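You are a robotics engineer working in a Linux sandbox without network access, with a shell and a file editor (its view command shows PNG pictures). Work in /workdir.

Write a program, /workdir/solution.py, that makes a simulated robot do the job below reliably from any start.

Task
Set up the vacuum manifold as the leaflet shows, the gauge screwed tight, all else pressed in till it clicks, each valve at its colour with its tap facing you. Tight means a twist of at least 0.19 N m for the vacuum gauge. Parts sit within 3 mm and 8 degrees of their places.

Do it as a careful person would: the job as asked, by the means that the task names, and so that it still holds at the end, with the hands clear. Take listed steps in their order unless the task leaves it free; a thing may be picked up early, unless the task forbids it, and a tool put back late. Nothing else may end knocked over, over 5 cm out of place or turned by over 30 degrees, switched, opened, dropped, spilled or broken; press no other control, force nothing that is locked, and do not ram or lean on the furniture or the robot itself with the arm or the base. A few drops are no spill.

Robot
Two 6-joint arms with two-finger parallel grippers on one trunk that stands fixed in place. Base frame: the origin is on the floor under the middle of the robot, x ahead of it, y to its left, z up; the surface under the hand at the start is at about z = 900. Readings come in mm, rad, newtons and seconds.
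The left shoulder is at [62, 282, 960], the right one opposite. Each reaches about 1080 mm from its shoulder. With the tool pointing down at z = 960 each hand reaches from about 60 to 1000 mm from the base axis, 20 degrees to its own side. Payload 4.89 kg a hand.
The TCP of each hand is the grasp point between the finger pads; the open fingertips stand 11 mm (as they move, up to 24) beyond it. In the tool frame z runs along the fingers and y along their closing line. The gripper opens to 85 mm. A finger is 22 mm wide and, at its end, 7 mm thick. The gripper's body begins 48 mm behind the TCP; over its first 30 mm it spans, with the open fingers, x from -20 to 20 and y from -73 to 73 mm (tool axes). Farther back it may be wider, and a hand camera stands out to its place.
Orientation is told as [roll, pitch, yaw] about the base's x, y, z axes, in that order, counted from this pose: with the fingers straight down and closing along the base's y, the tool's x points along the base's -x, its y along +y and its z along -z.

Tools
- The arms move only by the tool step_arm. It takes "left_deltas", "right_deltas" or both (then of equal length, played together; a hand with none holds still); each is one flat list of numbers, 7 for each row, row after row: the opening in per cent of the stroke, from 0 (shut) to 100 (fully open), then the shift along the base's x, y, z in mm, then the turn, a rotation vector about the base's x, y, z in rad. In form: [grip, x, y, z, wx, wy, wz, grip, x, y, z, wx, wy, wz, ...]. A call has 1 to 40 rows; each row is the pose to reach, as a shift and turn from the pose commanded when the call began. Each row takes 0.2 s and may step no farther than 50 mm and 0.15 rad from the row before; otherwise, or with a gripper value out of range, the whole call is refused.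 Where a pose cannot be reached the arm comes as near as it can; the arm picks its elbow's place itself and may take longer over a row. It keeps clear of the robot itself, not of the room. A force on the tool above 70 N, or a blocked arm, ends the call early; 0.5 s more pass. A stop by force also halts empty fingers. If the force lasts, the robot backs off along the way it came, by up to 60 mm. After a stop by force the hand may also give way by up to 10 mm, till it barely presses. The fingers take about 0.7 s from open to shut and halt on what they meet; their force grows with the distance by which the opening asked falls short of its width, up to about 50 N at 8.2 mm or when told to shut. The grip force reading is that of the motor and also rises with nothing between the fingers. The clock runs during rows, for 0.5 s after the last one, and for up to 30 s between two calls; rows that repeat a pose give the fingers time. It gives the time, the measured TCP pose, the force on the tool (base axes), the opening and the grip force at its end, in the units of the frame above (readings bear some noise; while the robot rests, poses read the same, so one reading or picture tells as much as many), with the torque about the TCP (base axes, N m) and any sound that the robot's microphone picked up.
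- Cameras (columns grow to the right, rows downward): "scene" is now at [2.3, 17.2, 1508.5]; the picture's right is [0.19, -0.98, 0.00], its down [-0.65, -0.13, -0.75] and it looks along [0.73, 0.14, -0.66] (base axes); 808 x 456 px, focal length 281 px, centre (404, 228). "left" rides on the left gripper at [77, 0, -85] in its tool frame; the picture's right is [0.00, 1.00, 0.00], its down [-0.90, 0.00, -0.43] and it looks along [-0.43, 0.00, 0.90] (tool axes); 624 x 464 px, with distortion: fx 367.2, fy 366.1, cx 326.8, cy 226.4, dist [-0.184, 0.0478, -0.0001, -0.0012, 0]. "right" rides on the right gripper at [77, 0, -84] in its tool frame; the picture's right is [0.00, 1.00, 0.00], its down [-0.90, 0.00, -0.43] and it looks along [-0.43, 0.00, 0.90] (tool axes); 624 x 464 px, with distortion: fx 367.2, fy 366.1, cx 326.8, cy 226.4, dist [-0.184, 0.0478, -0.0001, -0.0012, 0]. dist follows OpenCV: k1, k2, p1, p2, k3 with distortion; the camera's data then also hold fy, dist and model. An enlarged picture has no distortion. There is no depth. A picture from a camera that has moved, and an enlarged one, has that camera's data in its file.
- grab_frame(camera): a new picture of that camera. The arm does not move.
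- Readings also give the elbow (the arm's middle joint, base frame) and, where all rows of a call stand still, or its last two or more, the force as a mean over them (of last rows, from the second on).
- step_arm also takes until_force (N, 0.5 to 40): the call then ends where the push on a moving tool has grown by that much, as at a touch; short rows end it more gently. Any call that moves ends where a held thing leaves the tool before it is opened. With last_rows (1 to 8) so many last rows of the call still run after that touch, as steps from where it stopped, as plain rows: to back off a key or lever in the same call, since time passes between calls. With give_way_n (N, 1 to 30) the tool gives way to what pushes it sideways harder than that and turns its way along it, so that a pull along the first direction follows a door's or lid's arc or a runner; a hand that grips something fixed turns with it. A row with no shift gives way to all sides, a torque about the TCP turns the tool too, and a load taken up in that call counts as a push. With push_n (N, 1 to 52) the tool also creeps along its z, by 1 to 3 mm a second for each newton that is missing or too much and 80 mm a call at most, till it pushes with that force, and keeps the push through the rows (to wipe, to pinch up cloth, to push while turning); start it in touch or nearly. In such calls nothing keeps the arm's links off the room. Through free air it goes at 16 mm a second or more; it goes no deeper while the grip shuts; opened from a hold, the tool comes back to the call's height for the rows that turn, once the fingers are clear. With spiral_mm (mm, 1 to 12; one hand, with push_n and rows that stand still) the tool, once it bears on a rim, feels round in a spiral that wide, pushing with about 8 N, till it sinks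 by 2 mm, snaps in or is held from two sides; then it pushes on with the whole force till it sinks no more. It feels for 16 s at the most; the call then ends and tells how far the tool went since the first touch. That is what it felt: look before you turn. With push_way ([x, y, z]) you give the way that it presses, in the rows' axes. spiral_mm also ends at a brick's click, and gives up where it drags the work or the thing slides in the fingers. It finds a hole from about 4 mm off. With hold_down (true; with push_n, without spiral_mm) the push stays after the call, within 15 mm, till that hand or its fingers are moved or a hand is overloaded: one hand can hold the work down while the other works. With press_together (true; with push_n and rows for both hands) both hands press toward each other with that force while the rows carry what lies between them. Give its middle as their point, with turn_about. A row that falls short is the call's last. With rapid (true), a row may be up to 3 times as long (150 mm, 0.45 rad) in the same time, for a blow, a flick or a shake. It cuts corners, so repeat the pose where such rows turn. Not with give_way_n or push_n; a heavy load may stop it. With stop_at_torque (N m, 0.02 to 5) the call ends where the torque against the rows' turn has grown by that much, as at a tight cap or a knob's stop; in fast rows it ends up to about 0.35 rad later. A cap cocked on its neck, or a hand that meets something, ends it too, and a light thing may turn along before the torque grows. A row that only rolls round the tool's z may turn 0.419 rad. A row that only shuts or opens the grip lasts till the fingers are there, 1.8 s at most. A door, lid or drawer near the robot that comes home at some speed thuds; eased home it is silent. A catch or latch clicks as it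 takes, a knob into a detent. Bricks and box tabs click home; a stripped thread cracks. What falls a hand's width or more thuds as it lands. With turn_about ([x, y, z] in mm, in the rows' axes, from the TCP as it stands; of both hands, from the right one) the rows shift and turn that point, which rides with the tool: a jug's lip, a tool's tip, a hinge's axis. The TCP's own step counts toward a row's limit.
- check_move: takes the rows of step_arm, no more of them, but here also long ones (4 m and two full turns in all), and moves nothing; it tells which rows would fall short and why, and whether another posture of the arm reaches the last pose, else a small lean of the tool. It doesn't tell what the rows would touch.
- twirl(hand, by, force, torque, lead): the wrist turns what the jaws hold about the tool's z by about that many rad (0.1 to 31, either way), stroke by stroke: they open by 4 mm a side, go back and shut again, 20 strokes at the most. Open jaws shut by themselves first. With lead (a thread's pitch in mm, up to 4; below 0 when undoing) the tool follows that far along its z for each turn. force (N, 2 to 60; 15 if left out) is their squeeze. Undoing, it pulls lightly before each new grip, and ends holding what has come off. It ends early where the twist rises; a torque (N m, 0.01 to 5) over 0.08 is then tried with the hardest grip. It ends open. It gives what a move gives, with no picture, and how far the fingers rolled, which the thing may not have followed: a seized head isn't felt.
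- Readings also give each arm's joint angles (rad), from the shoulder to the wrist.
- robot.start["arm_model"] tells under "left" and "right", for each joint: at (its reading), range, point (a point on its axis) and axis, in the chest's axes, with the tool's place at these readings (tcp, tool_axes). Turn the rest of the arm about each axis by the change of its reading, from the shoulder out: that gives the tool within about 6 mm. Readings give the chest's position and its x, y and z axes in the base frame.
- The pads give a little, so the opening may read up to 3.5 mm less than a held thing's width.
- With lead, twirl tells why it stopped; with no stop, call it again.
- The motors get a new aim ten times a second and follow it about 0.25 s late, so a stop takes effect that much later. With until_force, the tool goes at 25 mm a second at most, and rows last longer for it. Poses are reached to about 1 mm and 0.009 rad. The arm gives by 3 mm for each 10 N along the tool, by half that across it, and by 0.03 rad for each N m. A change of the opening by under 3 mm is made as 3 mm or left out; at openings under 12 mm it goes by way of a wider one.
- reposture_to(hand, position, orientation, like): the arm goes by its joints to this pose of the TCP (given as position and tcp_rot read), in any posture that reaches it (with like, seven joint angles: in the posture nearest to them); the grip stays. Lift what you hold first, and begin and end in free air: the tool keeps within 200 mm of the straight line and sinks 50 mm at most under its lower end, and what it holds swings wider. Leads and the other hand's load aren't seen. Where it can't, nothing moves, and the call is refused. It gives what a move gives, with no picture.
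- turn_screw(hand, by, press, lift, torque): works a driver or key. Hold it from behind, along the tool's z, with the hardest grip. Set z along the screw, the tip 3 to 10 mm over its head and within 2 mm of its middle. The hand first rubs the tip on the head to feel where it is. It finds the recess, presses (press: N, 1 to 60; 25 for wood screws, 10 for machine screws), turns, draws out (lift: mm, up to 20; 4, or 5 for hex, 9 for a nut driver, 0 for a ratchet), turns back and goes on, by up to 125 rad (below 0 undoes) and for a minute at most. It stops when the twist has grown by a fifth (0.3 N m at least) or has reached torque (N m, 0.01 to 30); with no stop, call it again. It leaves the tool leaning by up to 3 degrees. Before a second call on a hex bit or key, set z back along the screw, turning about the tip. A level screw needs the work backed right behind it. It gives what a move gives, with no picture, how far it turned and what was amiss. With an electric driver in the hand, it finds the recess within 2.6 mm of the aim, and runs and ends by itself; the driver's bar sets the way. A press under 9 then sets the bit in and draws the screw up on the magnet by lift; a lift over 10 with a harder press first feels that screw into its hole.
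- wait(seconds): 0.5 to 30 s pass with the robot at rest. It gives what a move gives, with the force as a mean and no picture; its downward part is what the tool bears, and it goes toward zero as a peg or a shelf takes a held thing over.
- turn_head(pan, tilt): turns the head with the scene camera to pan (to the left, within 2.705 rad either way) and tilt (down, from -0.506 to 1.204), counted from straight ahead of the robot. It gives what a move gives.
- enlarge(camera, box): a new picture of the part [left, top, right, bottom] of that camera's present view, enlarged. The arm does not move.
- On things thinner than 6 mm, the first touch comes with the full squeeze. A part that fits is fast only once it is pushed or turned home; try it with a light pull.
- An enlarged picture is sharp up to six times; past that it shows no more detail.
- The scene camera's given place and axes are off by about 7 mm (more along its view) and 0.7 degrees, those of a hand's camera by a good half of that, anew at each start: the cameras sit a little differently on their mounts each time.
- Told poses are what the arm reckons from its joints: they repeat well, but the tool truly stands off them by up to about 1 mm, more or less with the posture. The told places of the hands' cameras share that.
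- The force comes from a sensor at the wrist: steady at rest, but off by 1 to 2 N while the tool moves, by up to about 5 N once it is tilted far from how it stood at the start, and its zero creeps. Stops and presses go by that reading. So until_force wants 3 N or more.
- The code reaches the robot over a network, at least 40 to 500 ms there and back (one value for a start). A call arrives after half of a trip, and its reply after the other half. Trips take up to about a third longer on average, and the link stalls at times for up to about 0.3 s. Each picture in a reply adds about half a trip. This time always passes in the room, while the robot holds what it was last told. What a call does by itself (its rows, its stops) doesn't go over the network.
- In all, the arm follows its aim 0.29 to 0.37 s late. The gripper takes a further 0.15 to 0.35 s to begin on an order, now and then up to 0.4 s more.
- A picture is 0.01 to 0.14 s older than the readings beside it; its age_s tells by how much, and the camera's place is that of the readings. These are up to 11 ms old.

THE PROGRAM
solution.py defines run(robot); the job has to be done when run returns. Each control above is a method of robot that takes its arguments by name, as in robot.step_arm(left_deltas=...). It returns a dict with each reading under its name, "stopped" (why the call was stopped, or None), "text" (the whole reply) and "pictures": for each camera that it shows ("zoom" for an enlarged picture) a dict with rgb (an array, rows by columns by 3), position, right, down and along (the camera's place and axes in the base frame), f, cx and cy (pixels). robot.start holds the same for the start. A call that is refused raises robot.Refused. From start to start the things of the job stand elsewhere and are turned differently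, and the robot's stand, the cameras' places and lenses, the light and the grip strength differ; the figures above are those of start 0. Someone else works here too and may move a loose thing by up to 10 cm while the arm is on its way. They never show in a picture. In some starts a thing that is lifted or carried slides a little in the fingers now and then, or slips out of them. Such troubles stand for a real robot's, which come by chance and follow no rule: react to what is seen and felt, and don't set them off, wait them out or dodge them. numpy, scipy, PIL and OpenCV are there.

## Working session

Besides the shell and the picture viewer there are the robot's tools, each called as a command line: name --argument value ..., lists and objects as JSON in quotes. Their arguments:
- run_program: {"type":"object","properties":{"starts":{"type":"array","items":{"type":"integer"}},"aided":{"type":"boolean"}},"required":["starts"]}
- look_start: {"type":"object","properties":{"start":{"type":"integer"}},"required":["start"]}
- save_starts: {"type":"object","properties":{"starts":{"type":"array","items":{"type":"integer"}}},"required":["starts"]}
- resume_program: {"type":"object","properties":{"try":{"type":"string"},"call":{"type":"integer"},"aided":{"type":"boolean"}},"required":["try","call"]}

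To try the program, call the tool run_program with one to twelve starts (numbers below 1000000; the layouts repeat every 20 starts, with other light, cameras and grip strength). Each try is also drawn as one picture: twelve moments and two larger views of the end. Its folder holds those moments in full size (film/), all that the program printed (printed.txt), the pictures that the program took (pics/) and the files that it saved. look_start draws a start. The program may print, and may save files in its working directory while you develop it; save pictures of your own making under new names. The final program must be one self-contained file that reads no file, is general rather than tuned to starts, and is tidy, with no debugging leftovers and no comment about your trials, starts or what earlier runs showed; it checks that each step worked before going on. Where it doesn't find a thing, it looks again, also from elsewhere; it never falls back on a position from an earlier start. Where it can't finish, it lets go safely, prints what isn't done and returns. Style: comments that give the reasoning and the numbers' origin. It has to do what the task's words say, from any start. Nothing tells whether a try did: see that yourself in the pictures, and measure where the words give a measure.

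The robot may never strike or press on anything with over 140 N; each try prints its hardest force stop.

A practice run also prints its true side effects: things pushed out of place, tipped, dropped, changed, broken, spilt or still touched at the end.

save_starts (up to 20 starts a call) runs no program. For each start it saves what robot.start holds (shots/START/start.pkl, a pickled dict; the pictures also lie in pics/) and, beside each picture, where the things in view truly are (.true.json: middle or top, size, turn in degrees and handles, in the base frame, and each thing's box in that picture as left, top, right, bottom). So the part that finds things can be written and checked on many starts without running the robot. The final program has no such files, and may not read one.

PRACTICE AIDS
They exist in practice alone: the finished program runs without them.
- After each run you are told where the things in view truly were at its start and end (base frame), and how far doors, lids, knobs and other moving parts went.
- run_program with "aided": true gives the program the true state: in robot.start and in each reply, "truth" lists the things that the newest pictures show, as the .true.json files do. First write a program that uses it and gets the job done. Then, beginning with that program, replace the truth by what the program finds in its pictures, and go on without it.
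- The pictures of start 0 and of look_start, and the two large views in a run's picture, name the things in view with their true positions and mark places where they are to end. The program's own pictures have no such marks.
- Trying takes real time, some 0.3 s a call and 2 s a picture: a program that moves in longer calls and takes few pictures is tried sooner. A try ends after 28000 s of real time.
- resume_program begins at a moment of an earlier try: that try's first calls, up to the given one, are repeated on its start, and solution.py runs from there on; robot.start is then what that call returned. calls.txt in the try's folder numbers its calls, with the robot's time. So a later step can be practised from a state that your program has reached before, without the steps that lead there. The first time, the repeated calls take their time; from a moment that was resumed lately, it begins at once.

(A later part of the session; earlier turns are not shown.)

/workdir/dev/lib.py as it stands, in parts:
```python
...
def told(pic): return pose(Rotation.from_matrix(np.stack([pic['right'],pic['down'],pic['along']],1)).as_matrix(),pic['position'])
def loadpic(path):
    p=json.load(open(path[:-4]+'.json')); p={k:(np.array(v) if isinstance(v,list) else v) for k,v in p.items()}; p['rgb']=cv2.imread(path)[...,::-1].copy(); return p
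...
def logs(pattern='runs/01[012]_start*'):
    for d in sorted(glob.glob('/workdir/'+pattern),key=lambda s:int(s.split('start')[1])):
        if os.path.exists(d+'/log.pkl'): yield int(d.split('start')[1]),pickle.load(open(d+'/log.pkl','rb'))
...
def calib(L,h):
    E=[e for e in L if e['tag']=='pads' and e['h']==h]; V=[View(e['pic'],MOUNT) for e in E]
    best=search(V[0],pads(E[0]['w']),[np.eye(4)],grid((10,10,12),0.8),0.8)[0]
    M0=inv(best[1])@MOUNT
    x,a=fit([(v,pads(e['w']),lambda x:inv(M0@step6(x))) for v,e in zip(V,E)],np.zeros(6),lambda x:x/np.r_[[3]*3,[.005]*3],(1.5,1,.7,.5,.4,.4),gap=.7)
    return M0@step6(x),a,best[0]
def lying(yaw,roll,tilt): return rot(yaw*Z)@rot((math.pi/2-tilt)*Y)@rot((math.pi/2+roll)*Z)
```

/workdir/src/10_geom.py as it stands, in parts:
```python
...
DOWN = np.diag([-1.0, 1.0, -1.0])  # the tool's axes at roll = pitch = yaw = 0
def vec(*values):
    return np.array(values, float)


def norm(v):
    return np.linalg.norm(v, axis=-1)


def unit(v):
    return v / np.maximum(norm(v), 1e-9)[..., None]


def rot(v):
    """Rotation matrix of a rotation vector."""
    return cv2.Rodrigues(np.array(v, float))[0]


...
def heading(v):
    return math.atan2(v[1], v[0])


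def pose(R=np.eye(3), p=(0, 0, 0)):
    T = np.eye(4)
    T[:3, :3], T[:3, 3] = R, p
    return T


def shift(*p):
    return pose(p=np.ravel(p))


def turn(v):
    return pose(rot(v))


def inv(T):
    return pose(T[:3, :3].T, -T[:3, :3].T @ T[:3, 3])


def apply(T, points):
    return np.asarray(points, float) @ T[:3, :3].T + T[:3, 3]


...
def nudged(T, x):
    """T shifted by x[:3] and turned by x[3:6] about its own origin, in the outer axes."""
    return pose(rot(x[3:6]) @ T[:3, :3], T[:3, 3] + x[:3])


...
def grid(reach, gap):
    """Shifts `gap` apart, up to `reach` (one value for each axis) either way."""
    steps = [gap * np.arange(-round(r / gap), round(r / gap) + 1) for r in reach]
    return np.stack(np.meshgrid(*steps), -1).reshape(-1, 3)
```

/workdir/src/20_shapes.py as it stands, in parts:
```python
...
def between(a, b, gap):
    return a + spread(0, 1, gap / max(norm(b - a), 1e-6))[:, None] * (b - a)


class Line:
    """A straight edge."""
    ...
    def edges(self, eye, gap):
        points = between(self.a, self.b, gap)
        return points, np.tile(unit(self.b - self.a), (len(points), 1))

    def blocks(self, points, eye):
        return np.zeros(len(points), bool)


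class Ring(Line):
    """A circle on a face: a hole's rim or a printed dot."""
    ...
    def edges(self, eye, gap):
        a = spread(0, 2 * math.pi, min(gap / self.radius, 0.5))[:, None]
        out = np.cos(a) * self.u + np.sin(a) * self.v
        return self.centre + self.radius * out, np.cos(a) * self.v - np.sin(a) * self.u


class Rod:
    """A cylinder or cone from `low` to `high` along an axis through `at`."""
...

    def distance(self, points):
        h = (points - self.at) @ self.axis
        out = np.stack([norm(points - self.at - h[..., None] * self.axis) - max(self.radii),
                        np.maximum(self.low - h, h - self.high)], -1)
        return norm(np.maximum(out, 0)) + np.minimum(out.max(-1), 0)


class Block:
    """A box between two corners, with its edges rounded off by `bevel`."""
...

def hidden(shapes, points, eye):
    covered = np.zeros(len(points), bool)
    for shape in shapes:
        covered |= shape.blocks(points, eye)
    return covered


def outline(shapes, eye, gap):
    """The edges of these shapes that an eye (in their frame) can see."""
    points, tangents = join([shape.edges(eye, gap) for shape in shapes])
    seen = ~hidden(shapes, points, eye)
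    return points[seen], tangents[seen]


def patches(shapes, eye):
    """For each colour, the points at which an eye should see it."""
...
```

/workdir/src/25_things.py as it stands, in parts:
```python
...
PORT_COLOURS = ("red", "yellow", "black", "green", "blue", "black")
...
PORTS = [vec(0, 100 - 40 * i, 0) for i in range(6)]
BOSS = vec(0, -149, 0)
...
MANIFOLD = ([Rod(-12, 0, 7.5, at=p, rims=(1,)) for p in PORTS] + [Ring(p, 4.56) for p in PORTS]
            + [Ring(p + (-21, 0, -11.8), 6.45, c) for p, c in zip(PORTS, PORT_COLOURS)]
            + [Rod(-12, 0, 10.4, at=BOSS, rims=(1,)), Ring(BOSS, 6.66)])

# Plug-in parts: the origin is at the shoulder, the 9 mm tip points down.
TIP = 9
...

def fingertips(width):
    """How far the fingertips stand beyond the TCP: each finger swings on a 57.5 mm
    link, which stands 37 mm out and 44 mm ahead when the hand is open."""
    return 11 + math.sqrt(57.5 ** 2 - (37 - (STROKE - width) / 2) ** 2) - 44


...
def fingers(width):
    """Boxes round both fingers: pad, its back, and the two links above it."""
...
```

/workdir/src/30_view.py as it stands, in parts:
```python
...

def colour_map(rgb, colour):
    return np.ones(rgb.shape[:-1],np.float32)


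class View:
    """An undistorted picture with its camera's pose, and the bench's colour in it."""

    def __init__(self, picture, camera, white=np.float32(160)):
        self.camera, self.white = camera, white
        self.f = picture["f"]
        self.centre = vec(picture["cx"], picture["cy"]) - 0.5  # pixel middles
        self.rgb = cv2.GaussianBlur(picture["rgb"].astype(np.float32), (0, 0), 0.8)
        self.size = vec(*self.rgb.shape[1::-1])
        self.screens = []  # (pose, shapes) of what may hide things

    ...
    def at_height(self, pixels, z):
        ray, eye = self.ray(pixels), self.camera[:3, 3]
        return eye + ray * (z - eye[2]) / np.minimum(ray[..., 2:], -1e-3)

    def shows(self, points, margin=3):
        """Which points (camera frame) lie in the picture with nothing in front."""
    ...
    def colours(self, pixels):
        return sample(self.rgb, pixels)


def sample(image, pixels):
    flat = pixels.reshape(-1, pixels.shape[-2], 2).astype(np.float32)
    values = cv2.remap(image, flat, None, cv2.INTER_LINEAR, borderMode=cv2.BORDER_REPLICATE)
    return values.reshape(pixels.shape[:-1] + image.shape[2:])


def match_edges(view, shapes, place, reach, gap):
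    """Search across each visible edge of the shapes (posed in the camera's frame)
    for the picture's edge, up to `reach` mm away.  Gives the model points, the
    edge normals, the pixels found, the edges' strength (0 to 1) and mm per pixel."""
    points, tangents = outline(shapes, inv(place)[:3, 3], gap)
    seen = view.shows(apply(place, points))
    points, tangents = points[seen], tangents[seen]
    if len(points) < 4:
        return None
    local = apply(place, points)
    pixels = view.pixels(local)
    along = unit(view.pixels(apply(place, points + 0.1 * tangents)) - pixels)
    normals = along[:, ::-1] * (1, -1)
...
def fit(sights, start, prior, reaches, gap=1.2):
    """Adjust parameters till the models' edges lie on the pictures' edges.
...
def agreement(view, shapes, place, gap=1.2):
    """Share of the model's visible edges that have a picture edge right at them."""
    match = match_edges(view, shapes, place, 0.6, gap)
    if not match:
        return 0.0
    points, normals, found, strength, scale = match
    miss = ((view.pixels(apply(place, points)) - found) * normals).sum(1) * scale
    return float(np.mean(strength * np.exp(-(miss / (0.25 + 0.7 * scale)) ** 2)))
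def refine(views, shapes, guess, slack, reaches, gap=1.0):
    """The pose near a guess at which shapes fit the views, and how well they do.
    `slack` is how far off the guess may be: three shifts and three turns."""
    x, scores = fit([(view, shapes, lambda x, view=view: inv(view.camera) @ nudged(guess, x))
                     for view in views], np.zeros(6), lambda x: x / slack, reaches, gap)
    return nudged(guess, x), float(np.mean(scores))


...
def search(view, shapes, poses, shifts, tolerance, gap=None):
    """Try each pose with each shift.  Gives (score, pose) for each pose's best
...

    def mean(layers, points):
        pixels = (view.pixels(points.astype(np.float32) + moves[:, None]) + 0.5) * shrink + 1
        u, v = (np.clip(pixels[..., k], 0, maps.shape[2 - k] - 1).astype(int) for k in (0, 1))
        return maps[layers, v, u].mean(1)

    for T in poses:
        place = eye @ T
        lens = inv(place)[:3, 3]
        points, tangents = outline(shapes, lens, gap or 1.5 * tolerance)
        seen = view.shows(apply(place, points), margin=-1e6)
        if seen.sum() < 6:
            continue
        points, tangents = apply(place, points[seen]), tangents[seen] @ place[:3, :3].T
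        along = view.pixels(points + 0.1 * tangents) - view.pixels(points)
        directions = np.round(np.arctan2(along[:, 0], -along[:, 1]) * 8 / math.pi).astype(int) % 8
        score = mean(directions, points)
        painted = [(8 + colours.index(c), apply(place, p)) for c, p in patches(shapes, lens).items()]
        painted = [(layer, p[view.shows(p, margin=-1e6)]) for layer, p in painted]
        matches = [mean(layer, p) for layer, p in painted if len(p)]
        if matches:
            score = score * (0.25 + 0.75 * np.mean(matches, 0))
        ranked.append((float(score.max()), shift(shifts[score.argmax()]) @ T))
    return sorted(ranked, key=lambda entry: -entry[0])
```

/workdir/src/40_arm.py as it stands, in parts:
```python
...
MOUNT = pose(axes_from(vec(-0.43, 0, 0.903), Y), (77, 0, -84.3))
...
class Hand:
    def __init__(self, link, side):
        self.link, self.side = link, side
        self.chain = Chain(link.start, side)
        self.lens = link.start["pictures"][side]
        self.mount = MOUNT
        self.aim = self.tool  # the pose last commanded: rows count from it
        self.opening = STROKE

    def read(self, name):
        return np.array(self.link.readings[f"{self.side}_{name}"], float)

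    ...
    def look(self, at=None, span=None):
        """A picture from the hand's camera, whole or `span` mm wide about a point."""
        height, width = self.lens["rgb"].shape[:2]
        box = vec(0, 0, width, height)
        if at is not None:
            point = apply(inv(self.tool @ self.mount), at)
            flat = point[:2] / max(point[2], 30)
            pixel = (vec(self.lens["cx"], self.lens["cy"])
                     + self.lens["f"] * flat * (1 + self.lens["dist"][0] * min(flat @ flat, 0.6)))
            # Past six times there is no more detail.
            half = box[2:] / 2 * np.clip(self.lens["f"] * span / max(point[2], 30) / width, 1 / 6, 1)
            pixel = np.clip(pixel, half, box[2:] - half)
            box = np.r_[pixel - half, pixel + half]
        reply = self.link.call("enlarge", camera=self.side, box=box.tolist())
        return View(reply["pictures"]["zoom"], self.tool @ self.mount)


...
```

View /workdir/v/a.png

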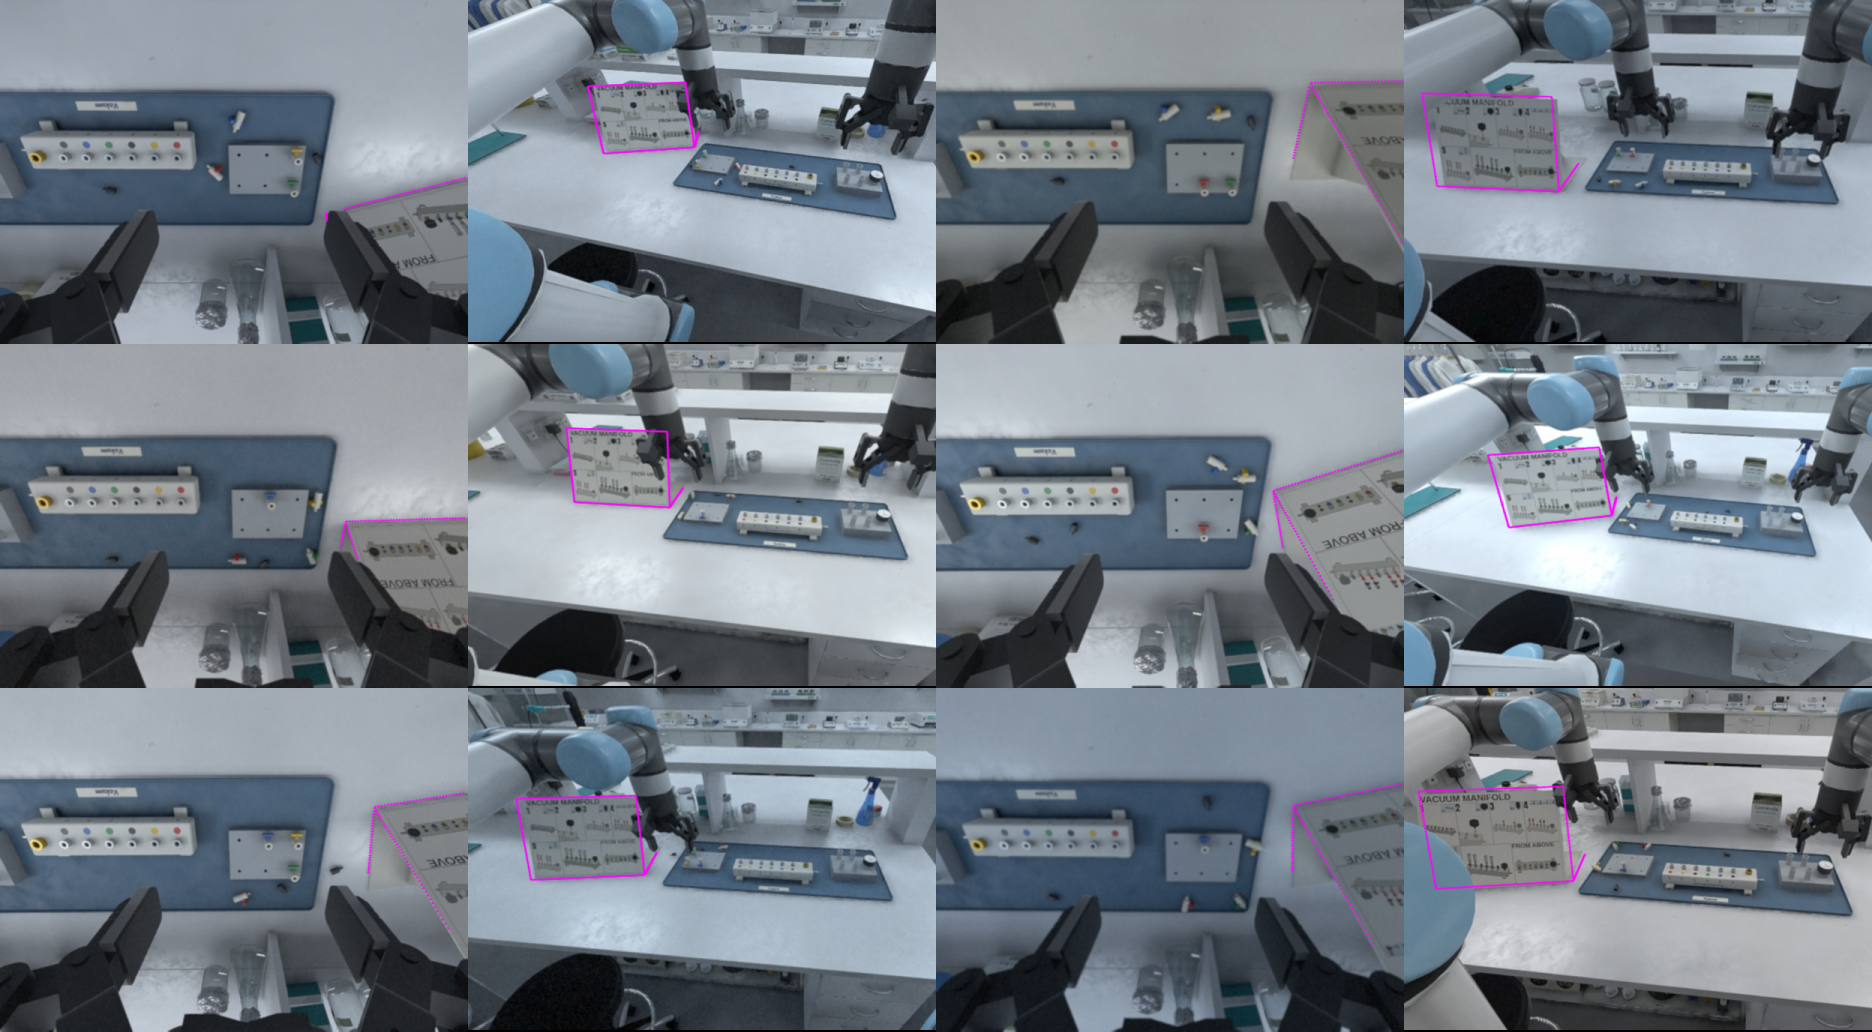

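```bash
cd /workdir; python3 - <<'E'
s=open('src/20_shapes.py').read()
s=s.replace('''    def distance(self, points):
        h = (points''','''    def hull(self, gap):
        return np.concatenate([ring.edges(None, gap)[0] for ring in self.ends])

    def distance(self, points):
        h = (points''')
s=s.replace('''    def distance(self, points):
        out = np.maximum(self.low''','''    def hull(self, gap):
        corners = np.array(list(itertools.product(*zip(self.low, self.high))))
        return np.concatenate([corners] + [between(a, b, gap) for a, b in
                                           itertools.combinations(corners, 2) if (a != b).sum() == 1])

    def distance(self, points):
        out = np.maximum(self.low''')
s=s.replace('''def hidden(shapes, points, eye):''','''def solids(shapes):
    return [shape for shape in shapes if not isinstance(shape, Line)]


def hull(shapes, gap):
    """Points along the edges of these shapes."""
    return np.concatenate([shape.hull(gap) for shape in solids(shapes)])


def hidden(shapes, points, eye):''').replace('''    for shape in shapes:
        covered |=''','''    for shape in solids(shapes):
        covered |=''').replace('''        return points, np.tile(unit(self.b - self.a), (len(points), 1))

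    def blocks(self, points, eye):
        return np.zeros(len(points), bool)
''','''        return points, np.tile(unit(self.b - self.a), (len(points), 1))
''')
open('src/20_shapes.py','w').write(s)

s=open('src/30_view.py').read()
s=s.replace('''def colour_map(rgb, colour):
    return np.ones(rgb.shape[:-1],np.float32)
''','''# Bounds on log(red / green), log(blue / green) and brightness, with the bench's
# white as 1.  They lie half way between the things' measured colours.
COLOURS = {
    "red": ((0.55, 9), (-0.6, 0.5), (0.1, 9)),
    "yellow": ((-0.05, 0.5), (-9, -0.6), (0.1, 9)),
    "green": ((-9, -0.4), (-9, -0.2), (0.05, 9)),
    "blue": ((-9, -0.15), (0.4, 9), (0.15, 9)),
    "black": ((-0.14, 0.2), (-0.2, 0.13), (-9, 0.42)),
    "white": ((-0.15, 0.2), (-0.3, 0.12), (0.45, 9)),
    "tray": ((-0.45, -0.13), (0.09, 0.36), (0.15, 0.8)),
}


def colour_map(rgb, colour):
    """How well (0 to 1) pixels, divided by the bench's white, show a colour."""
    r, g, b = np.moveaxis(np.log(rgb + 0.02), -1, 0)  # 0.02 keeps dark grain out
    match = 1.0
    for value, (low, high) in zip((r - g, b - g, rgb.max(-1)), COLOURS[colour]):
        match = match * np.clip(0.5 + np.minimum(value - low, high - value) / 0.1, 0, 1)
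    return match


def bench_white(rgb):
    """The colour of the bench top: the bright part of a picture that is full of it."""
    pixels = rgb[::4, ::4].reshape(-1, 3).astype(np.float32)
    order = np.argsort(pixels.sum(1))
    return np.median(pixels[order[len(order) * 6 // 10:len(order) * 9 // 10]], 0)
''').replace('white=np.float32(160)','white')
s=s.replace('''        return sample(self.rgb, pixels)


def sample(image, pixels):
    flat = pixels.reshape(-1, pixels.shape[-2], 2).astype(np.float32)
    values = cv2.remap(image, flat, None, cv2.INTER_LINEAR, borderMode=cv2.BORDER_REPLICATE)
    return values.reshape(pixels.shape[:-1] + image.shape[2:])
''','''        flat = pixels.reshape(-1, pixels.shape[-2], 2).astype(np.float32)
        values = cv2.remap(self.rgb, flat, None, cv2.INTER_LINEAR, borderMode=cv2.BORDER_REPLICATE)
        return values.reshape(pixels.shape[:-1] + (3,))

    def blobs(self, colour, z, smallest, largest):
        """Middles (pixels) of the patches of a colour whose area in mm2, if they lie at
        height z, is in this range; the largest first."""
        mask = (colour_map(self.rgb / self.white, colour) > 0.5).astype(np.uint8)
        _, _, stats, middles = cv2.connectedComponentsWithStats(mask)
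        depth = apply(inv(self.camera), self.at_height(middles, z))[:, 2]
        areas = stats[:, cv2.CC_STAT_AREA] * (depth / self.f) ** 2
        return [middles[i] for i in np.argsort(-areas) if i and smallest < areas[i] < largest]
''')
s=s.replace('''    """Share of the model's visible edges that have a picture edge right at them."""
    match = match_edges(view, shapes, place, 0.6, gap)
    if not match:
        return 0.0
    points, normals, found, strength, scale = match
    miss = ((view.pixels(apply(place, points)) - found) * normals).sum(1) * scale
    return float(np.mean(strength * np.exp(-(miss / (0.25 + 0.7 * scale)) ** 2)))
''','''    """Share of the model's visible edges that have a picture edge right at them, less
    where the colours are wrong.  True fits give 0.5 to 0.9, false ones up to 0.3."""
    match = match_edges(view, shapes, place, 0.6, gap)
    if not match:
        return 0.0
    points, normals, found, strength, scale = match
    miss = ((view.pixels(apply(place, points)) - found) * normals).sum(1) * scale
    paint = [colour_map(view.colours(view.pixels(points)) / view.white, colour).mean()
             for colour, points in painted(view, shapes, place)]
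    return float(np.mean(strength * np.exp(-(miss / (0.25 + 0.7 * scale)) ** 2))
                 * (0.25 + 0.75 * np.mean(paint or 1)))


def painted(view, shapes, place, margin=3):
    """Each colour that should show, with its points in the camera's frame."""
    for colour, points in patches(shapes, inv(place)[:3, 3]).items():
        points = apply(place, points)
        points = points[view.shows(points, margin)]
        if len(points):
            yield colour, points
''')
s=s.replace('''        score = mean(directions, points)
        painted = [(8 + colours.index(c), apply(place, p)) for c, p in patches(shapes, lens).items()]
        painted = [(layer, p[view.shows(p, margin=-1e6)]) for layer, p in painted]
        matches = [mean(layer, p) for layer, p in painted if len(p)]
        if matches:
            score = score * (0.25 + 0.75 * np.mean(matches, 0))
''','''        paint = [mean(8 + colours.index(c), p) for c, p in painted(view, shapes, place, -1e6)]
        score = mean(directions, points) * (0.25 + 0.75 * np.mean(paint or [1], 0))
''').replace('''        lens = inv(place)[:3, 3]
        points, tangents = outline(shapes, lens, gap''','''        points, tangents = outline(shapes, inv(place)[:3, 3], gap''')
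s=s.replace('''def refine(views, shapes, guess, slack, reaches, gap=1.0):
    """The pose near a guess at which shapes fit the views, and how well they do.
    `slack` is how far off the guess may be: three shifts and three turns."""
    x, scores = fit([(view, shapes, lambda x, view=view: inv(view.camera) @ nudged(guess, x))
                     for view in views], np.zeros(6), lambda x: x / slack, reaches, gap)
    return nudged(guess, x), float(np.mean(scores))
''','''def refine(view, shapes, guess, slack, reach, gap=1.0, belief=lambda T: []):
    """How well shapes fit a view at their best pose near a guess, and that pose.
    `slack` is how far off the guess may be: three shifts and three turns.
    `belief` gives more that is known of a pose, in standard deviations."""
    x, scores = fit([(view, shapes, lambda x: inv(view.camera) @ nudged(guess, x))], np.zeros(6),
                    lambda x: np.r_[x / slack, belief(nudged(guess, x))],
                    np.geomspace(reach, 0.5, 7), gap)
    return scores[0], nudged(guess, x)


def best_of(results):
    return max(results, key=lambda result: result[0], default=(0.0, None))
''')
open('src/30_view.py','w').write(s)

s=open('src/25_things.py').read()
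i=s.index('# Plug-in parts:'); j=s.index('def fingertips')
s=s[:i]+'''# A way to take a part: the point between the pads and their closing line (None for
# any line across the axis), the width there, a cost against better ways, and where
# on the pads the point may lie: off their middle, and up from their ends.
Hold = collections.namedtuple("Hold", "point line width cost offsets depths",
                              defaults=(0.0, (0, -3.5, 3.5, -7, 7), (5.5, 4.0, 2.5)))


class Part:
    """A kind of part.  Its origin is at its shoulder, with z up; the tip (or the
    gauge's thread) reaches 9 mm below that."""

    def __init__(self, name, shapes, length, colour=None, mark=None, holds=(), rests=()):
        self.name, self.shapes, self.length, self.holds = name, shapes, length, holds
        self.colour, self.mark = colour, mark  # its telling colour, and the middle of that
        self.hull = hull(shapes, 3)
        self.rests = rests  # the ways it may lie or stand

    def foot(self, T):
        """Height of what it rests on; upright, its tip is in a hole."""
        return T[2, 3] if T[2, 2] > 0.9 else apply(T, self.hull)[:, 2].min()

    def middle(self, T):
        return apply(T, (0, 0, (self.length - TIP) / 2))


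TIP = 9
YAWS = np.radians(np.arange(0, 360, 15))


def lying(rolls, tilts):
    return [rot(yaw * Z) @ rot(math.radians(90 - tilt) * Y) @ rot(math.radians(90 + roll) * Z)
            for yaw in YAWS for roll in rolls for tilt in tilts]


def tip(colour):
    return Rod(-TIP, 0, 2.66, 2.97, colour, rims=(0,))


def valve(colour):
    """The tap points along x.  Lying flat, a valve rests on one end of the handle,
    with the tap 15 degrees above level; on a rim it takes other rolls and tilts."""
    shapes = [tip("white"), Rod(0, 32, 7, colour="white"), Ring((0, 0, 32), 4.65),
              Rod(-9, -5.5, 4.8, colour=colour, axis=X, at=(0, 0, 11), rims=(0,)),
              Rod(5.5, 12, 4.8, colour=colour, axis=X, at=(0, 0, 11), rims=()),
              Block((12, -11, 7.5), (18, 11, 14.5), 1.0, colour)]
    holds = [Hold((0, 0, 28.5), None, 14), Hold((0, 0, 11.5), Z, 41, 1.0),
             Hold((4.5, 0, 11), X, 27, 1.5), Hold((0, 0, -5.5), None, 5.6, 1.5)]
    return Part(f"{colour} valve", shapes, 32, colour, vec(13, 0, 11), holds,
                lying((-10, 15, 50, 90, 130, 165, 190), (0, -18, 18)) + [rot(yaw * Z) for yaw in YAWS])


VALVES = {colour: valve(colour) for colour in PORT_COLOURS if colour != "black"}
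STOPPER = Part("stopper", [tip("black"), Rod(0, 16, 6.9, colour="black"),
                           Rod(16, 18, 6.9, 5.3, rims=(1,))], 18, "black", vec(0, 0, 7),
               [Hold((0, 0, 8), None, 13.8), Hold((0, 0, 4.5), Z, 27, 1.0),
                Hold((0, 0, -5.5), None, 5.6, 1.5)],
               lying((0,), (0, -20, 20)) + [np.eye(3), DOWN])
COLUMN = Part("column", [Rod(0, 58, 9, rims=(0,)), Ring((0, 0, 60), 11.1), Ring((0, 0, 60), 8.2)], 60)
GAUGE = Part("gauge", [Rod(7, 33, 23.8, rims=(0,)), Ring((0, 0, 34), 21, "white")], 34)


def frame(*corners, inset=0.0):
    """Lines round a polygon, each ending `inset` short of its corners."""
    corners = np.array(corners, float)
    return [Line(a + inset * unit(b - a), b - inset * unit(b - a))
            for a, b in zip(corners, np.roll(corners, 1, 0))]


# What is only in the way.  The origins of these lie on the tray's floor, but the
# leaflet's: it is an A3 board that leans back by 30 degrees from its lower right corner.
TRAY_FLOOR = 4  # above the bench
TRAY = (frame((150, 420, 4), (150, -420, 4), (-150, -420, 4), (-150, 420, 4), inset=18)
        + [Ring((x, y, 0), 0.1, "tray") for x in (-120, 120) for y in (-380, -200, 200, 380)])
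HOLDER = ([Block((-55, -75, 0), (55, 75, 16))]
          + [Ring((x, y, 16), 3.4) for x in (-35, 35) for y in (-55, 0, 55)])
RACK = [Block((-55, -80, 0), (55, 80, 34))]
LEAFLET = frame((0, 0, 0), (0, 420, 0), (150, 420, 260), (150, 0, 260))


'''+s[j:]
open('src/25_things.py','w').write(s)
s=open('src/10_geom.py').read()
open('src/10_geom.py','w').write('import collections\n'+s)
s=open('src/40_arm.py').read()
s=s.replace('''        self.mount = MOUNT
''','''        self.mount, self.white = MOUNT, bench_white(self.lens["rgb"])
''').replace('''        return View(reply["pictures"]["zoom"], self.tool @ self.mount)
''','''        view = View(reply["pictures"]["zoom"], self.tool @ self.mount, self.white)
        view.screens.append((self.tool, fingers(self.width)))
        return view
''')
open('src/40_arm.py','w').write(s)
E
cat > src/50_bench.py <<'E'
# ---------------------------------------------------------------------------
# What is known of the bench, and finding it in pictures.
# ---------------------------------------------------------------------------
BENCH_HEIGHT = 900  # as the robot's description has it, till the manifold is measured
GOOD_FIT = 0.42  # between the agreement of false and of true fits


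def level(x, y, z, yaw=0.0):
    return pose(rot(yaw * Z), (x, y, z))


def on_surface(shift_mm, turn_rad, height_mm=0.5):
    """Slack of a thing that stands level."""
    return vec(shift_mm, shift_mm, height_mm, 0.002, 0.002, turn_rad)


def find_level(view, shapes, near, reach, yaws, tolerance, height_mm=0.5):
    """Search for a thing that stands level, within `reach` (x, y) of a pose."""
    ranked = search(view, shapes, [near @ turn(yaw * Z) for yaw in yaws],
                    grid((*reach, 0), tolerance), tolerance, gap=3 * tolerance)
    return best_of(refine(view, shapes, guess, on_surface(tolerance * 2, 0.05, height_mm),
                          2 * tolerance, gap=tolerance) for _, guess in ranked[:3])


class Bench:
    def __init__(self):
        self.tray = self.manifold = self.holder = self.rack = self.leaflet = None
        self.fitted = {}  # name: (part, pose in the manifold's frame)
        self.loose = []  # (part, pose) as last seen

    @property
    def floor(self):
        return self.tray[2, 3]

    def note(self, part, place):
        self.forget(part, place)
        self.loose.append((part, place))

    def forget(self, part, place):
        """A valve is the only one of its kind; other parts are told apart by their places."""
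        self.loose = [(p, T) for p, T in self.loose if p is not part or (
            part not in VALVES.values() and norm(p.middle(T) - p.middle(place)) > 12)]

    def fixtures(self):
        """(pose, solids) of what is large enough to hide a part or to carry it."""
        body = [Block((-34, -167, -70), (26, 127, -12)), Block((-54, -155, -70), (46, 122, -52)),
                Block((-9, -192, -70), (1, -160, -28))]
        found = [(self.manifold, body), (self.holder, solids(HOLDER)), (self.rack, RACK)]
        return [(T, shapes) for T, shapes in found if T is not None]

    def screens(self):
        return self.fixtures() + [(self.manifold @ T, part.shapes) for part, T in self.fitted.values()]

    def obstacles(self):
        """(pose, solids) of all that the arms must keep off."""
        rims = [Block((sx * 143, -420, -9), (sx * 150, 420, 8)) for sx in (-1, 1)]
        rims += [Block((-150, sy * 413, -9), (150, sy * 420, 8)) for sy in (-1, 1)]
        ground = [Block((-150, -420, -99), (150, 420, 0)),
                  Block((-2000, -2000, -99), (2000, 2000, -TRAY_FLOOR)),
                  # The shelf and its posts begin 77 mm behind the tray.
                  Block((222, -2000, -99), (900, 2000, 700))]
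        found = [(self.tray, rims + ground)] + self.screens()
        if self.manifold is not None:
            found.append((self.manifold, [Block((-8, -160, -20), (8, 108, 0))]))
        if self.leaflet is not None:  # the board and the wedge under it
            found.append((self.leaflet @ turn(math.pi / 6 * Y), [Block((0, 0, 0), (120, 420, 302))]))
        return found + [(T, part.shapes) for part, T in self.loose]

    def levels(self, point):
        """Heights of the surfaces on which a part seen about here may rest."""
        inside = np.abs(apply(inv(self.tray), point))[:2] - (150, 420)
        found = [self.floor] * bool(inside.max() < 20) + [self.floor - TRAY_FLOOR] * bool(inside.max() > -5)
        for T, shapes in self.fixtures():
            top = vec(*apply(inv(T), point)[:2], shapes[0].high[2])
            if shapes[0].distance(top) < 8:
                found.append(apply(T, top)[2])
        return found

    def guesses(self, view, part, pixel, tolerance):
        """Rough poses, best first, of a part whose telling colour shows at a pixel."""
        poses = []
        for height in self.levels(view.at_height(pixel, self.floor + 12)):
            for R in part.rests:
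                mark = R @ part.mark
                poses.append(pose(R, view.at_height(pixel, height + mark[2] - part.foot(pose(R))) - mark))
        return search(view, part.shapes, poses, grid((6, 6, 0), tolerance), tolerance)

    def settle(self, view, part, guess):
        """Fit a part to a view, knowing that it rests on something."""
        height = min(self.levels(part.middle(guess)), key=lambda z: abs(z - part.foot(guess)))
        return refine(view, part.shapes, guess, vec(4, 4, 4, 0.2, 0.2, 0.2), 2.5,
                      belief=lambda T: [(part.foot(T) - height) / 0.3])

    def spot(self, view, part, tolerance):
        """(agreement, pose) of each loose part of this kind in a view, best first."""
        marks = [self.manifold @ shift(T[:3, 3]) for _, T in self.fitted.values()]
        marks += [self.manifold @ shift(p) for p in [BOSS] + [p + (-21, 0, -12) for p in PORTS]]
        found = []
        for pixel in view.blobs(part.colour, self.floor, 35, 900):
            point = apply(inv(self.tray), view.at_height(pixel, self.floor))
            if (point[0] > 215 or point[0] < -420 or abs(point[1]) > 650
                    or any(norm(view.at_height(pixel, T[2, 3]) - T[:3, 3]) < 9 for T in marks)):
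                continue
            ranked = self.guesses(view, part, pixel, tolerance)
            if ranked and ranked[0][0] > 0.2:
                found.append(best_of(self.settle(view, part, T) for _, T in ranked[:6]))
        return sorted(found, key=lambda result: -result[0])


def clearance(obstacles, points):
    """Each point's distance from the nearest obstacle."""
    nearest = np.full(points.shape[:-1], np.inf)
    flat = points.reshape(-1, 3)
    centre = flat.mean(0)
    radius = norm(flat - centre).max()
    for T, shapes in obstacles:
        back = inv(T)
        near = [s for s in solids(shapes) if s.distance(apply(back, centre)) < radius + 70]
        local = apply(back, points) if near else None
        for shape in near:
            nearest = np.minimum(nearest, shape.distance(local))
    return nearest


E
python3 - <<'E'
s=open('/workdir/dev/lib.py').read()
s=s.replace("V=[View(e['pic'],MOUNT) for e in E]","V=[View(e['pic'],MOUNT,1) for e in E]").replace('grid((10,10,12),0.8)','grid((10,10,14),0.8)').replace("def lying(yaw,roll,tilt): return rot(yaw*Z)@rot((math.pi/2-tilt)*Y)@rot((math.pi/2+roll)*Z)\n",'')
open('/workdir/dev/lib.py','w').write(s)
E
cat > /tmp/a.py <<'E'
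exec(open('dev/lib.py').read())
out=pickle.load(open('/tmp/parts.pkl','rb')); Y5=np.radians(np.arange(-30,31,3)); rows=[]
for s,L in logs():
    M=out[s]['M']; E={e['tag']:e for e in L}; c=E['survey']['T'][:3,3]*[1,1,0]+[60,-290,904]; W=bench_white(E['high']['pic']['rgb'])
    def V(e):
        v=View(e['pic'],e['T']@M,W); v.screens=[(e['T'],fingers(85))]; return v
    rel=lambda T,o:np.r_[T[:3,3]-c-o,np.degrees(heading(T[:3,0]))].round(1)
    b=Bench(); t0=time.time()
    p=loadpic(f'shots/{s-20}/pics/000_scene.png'); vs=View(p,told(p),bench_white(p['rgb']))
    a0,T=find_level(vs,TRAY,level(750,50,904),(250,250),Y5,8); t1=time.time()
    v=V(E['high']); a1,b.manifold=find_level(v,MANIFOLD,T@shift(-46,35,60),(90,130),np.radians(np.arange(-30,31,2)),2.5,8); t2=time.time()
    a2,b.tray=find_level(V(E['survey']),TRAY,shift(0,0,b.manifold[2,3]-60-T[2,3])@T,(24,24),np.radians([-2,-1,0,1,2]),2); 
    a3,b.holder=find_level(V(E['survey']),HOLDER,b.tray@shift(0,300,0),(100,110),np.radians(np.arange(-30,31,3)),2.5); t3=time.time()
    print(s,(W/out[s]['white']).round(2),f'scene {a0:.2f}',rel(T,0),f'man {a1:.2f}',rel(b.manifold,[-46,35,60]),f'tray {a2:.2f}',rel(b.tray,0),f'hold {a3:.2f}',rel(b.holder,[0,300,0]),np.round([t1-t0,t2-t1,t3-t2],1))
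    out[s].update(b=(b.tray,b.manifold,b.holder),W=W)
pickle.dump(out,open('/tmp/parts.pkl','wb'))
E
python3 /tmp/a.py
```

```text
20 [0.98 0.97 0.97] scene 0.59 [  2.8 -15.6   0.1  -0.5] man 0.49 [-2.1 -0.9 -0.4 -0.1] tray 0.87 [-2.6 -0.4  1.3 -0.3] hold 0.70 [-1.3 -0.7 -0.3 -0.2] [0.7 2.9 1.2]
21 [0.93 0.93 0.92] scene 0.54 [-10.9 -17.3   0.6   0. ] man 0.27 [ 1.  -0.3  0.2  0.2] tray 0.87 [1.3 0.2 1.5 0. ] hold 0.64 [1.2 0.  1.6 0. ] [0.7 3.  1.3]
23 [0.94 0.94 0.94] scene 0.43 [ 8.4  4.6  0.1 -1.2] man 0.27 [ 0.2 -0.1 -0.3  0.1] tray 0.68 [ 0.5  7.1  1.3 -0.1] hold 0.69 [ 1.   0.1  0.9 -0.2] [0.7 3.  1.2]
24 [0.99 0.98 0.98] scene 0.56 [ 3.8 -9.6  0.4  0.4] man 0.36 [ 0.6 -0.5  0.6  0.2] tray 0.83 [ 0.6  0.7  2.  -0.1] hold 0.70 [ 0.7 -0.2  1.1 -0.1] [0.7 3.1 1.2]
25 [1.05 1.05 1.06] scene 0.63 [-17.3 -16.2   0.2  -0.9] man 0.36 [ 0.1 -1.2  0.8  0.2] tray 0.74 [-1.9  0.   2.8 -0.3] hold 0.70 [ 0.6 -1.1  0.1 -0.1] [0.7 3.2 1.3]
26 [1.11 1.1  1.1 ] scene 0.45 [-1.5 -5.4  1.1 -2. ] man 0.32 [-0.4  0.5 -0.5  0.1] tray 0.87 [-0.6  0.8  0.8 -0.1] hold 0.71 [-0.2  0.4  0.5  0. ] [0.7 3.2 1.3]
27 [0.96 0.96 0.96] scene 0.50 [-2.  12.8  0.3 -0.2] man 0.28 [-0.8  0.4 -0.1  0.1] tray 0.81 [-0.8 -0.1  1.6 -0.1] hold 0.70 [-0.3 -0.6  0.3 -0. ] [0.7 3.2 1.3]
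29 [0.97 0.97 0.97] scene 0.62 [ 4.2 -7.1 -0.2 -0.1] man 0.25 [ 0.8 -1.5 -1.6  0.2] tray 0.77 [ 0.4  0.5 -0.2 -0.1] hold 0.71 [ 0.9 -0.4 -0.3  0. ] [0.8 3.1 1.2]
30 [1. 1. 1.] scene 0.59 [ 5.3 -5.2  0.6  0.1] man 0.25 [-0.  -0.5 -0.7  0.3] tray 0.84 [0.3 0.3 2.  0.1] hold 0.70 [-0.4 -0.1  1.1  0.1] [0.7 3.  1.3]
31 [0.95 0.95 0.94] scene 0.58 [ 1.8 -4.5 -1.3 -0.3] man 0.40 [-1.6 -1.2  1.3  0.2] tray 0.86 [-1.5 -1.1  2.1 -0.1] hold 0.66 [-1.2 -1.5 -0.3  0. ] [0.7 3.2 1.2]
32 [0.9  0.9  0.89] scene 0.53 [-22.2   9.7  -0.    0.7] man 0.20 [-2.9 -0.8 -2.2  0.1] tray 0.70 [-3.2  0.8 -1.  -0.2] hold 0.68 [-2.6  0.3 -0.6 -0.2] [0.7 3.  1.3]
35 [0.91 0.92 0.91] scene 0.41 [10.5  7.1  0.2 -0.5] man 0.46 [ 0.1 -0.   0.2  0.2] tray 0.86 [-0.4  0.7  0.8  0. ] hold 0.75 [-0.8 -0.1 -0.5  0.2] [0.7 3.2 1.3]
36 [0.92 0.91 0.91] scene 0.55 [11.4 13.4  0.7  0.5] man 0.28 [-0.6 -0.3  0.6  0.4] tray 0.87 [-0.  -0.1  1.1  0.1] hold 0.71 [-0.5 -0.6  0.2  0.1] [0.7 3.2 1.2]
37 [1.   0.99 0.99] scene 0.62 [13.   4.1 -0.2  1.2] man 0.43 [ 2.2 -0.8 -1.6 -0. ] tray 0.86 [ 5.   2.6 -1.3 -0. ] hold 0.72 [ 2.1  0.8  0.7 -0.1] [0.7 3.1 1.3]
38 [0.9  0.9  0.89] scene 0.38 [32.   4.2  0.4 -0.3] man 0.20 [-2.1 -1.5 -1.3  0. ] tray 0.49 [ 4.3  0.6 -4.1  0.3] hold 0.67 [-0.9 -1.1 -1.1  0. ] [0.7 3.1 1.2]
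39 [1.03 1.03 1.02] scene 0.53 [10.3  2.8  1.2  0.8] man 0.36 [ 0.5 -0.1 -0.   0.3] tray 0.76 [0.6 8.2 0.8 0.1] hold 0.73 [ 0.5  0.2 -0.1  0.1] [0.7 2.9 1.2]
```

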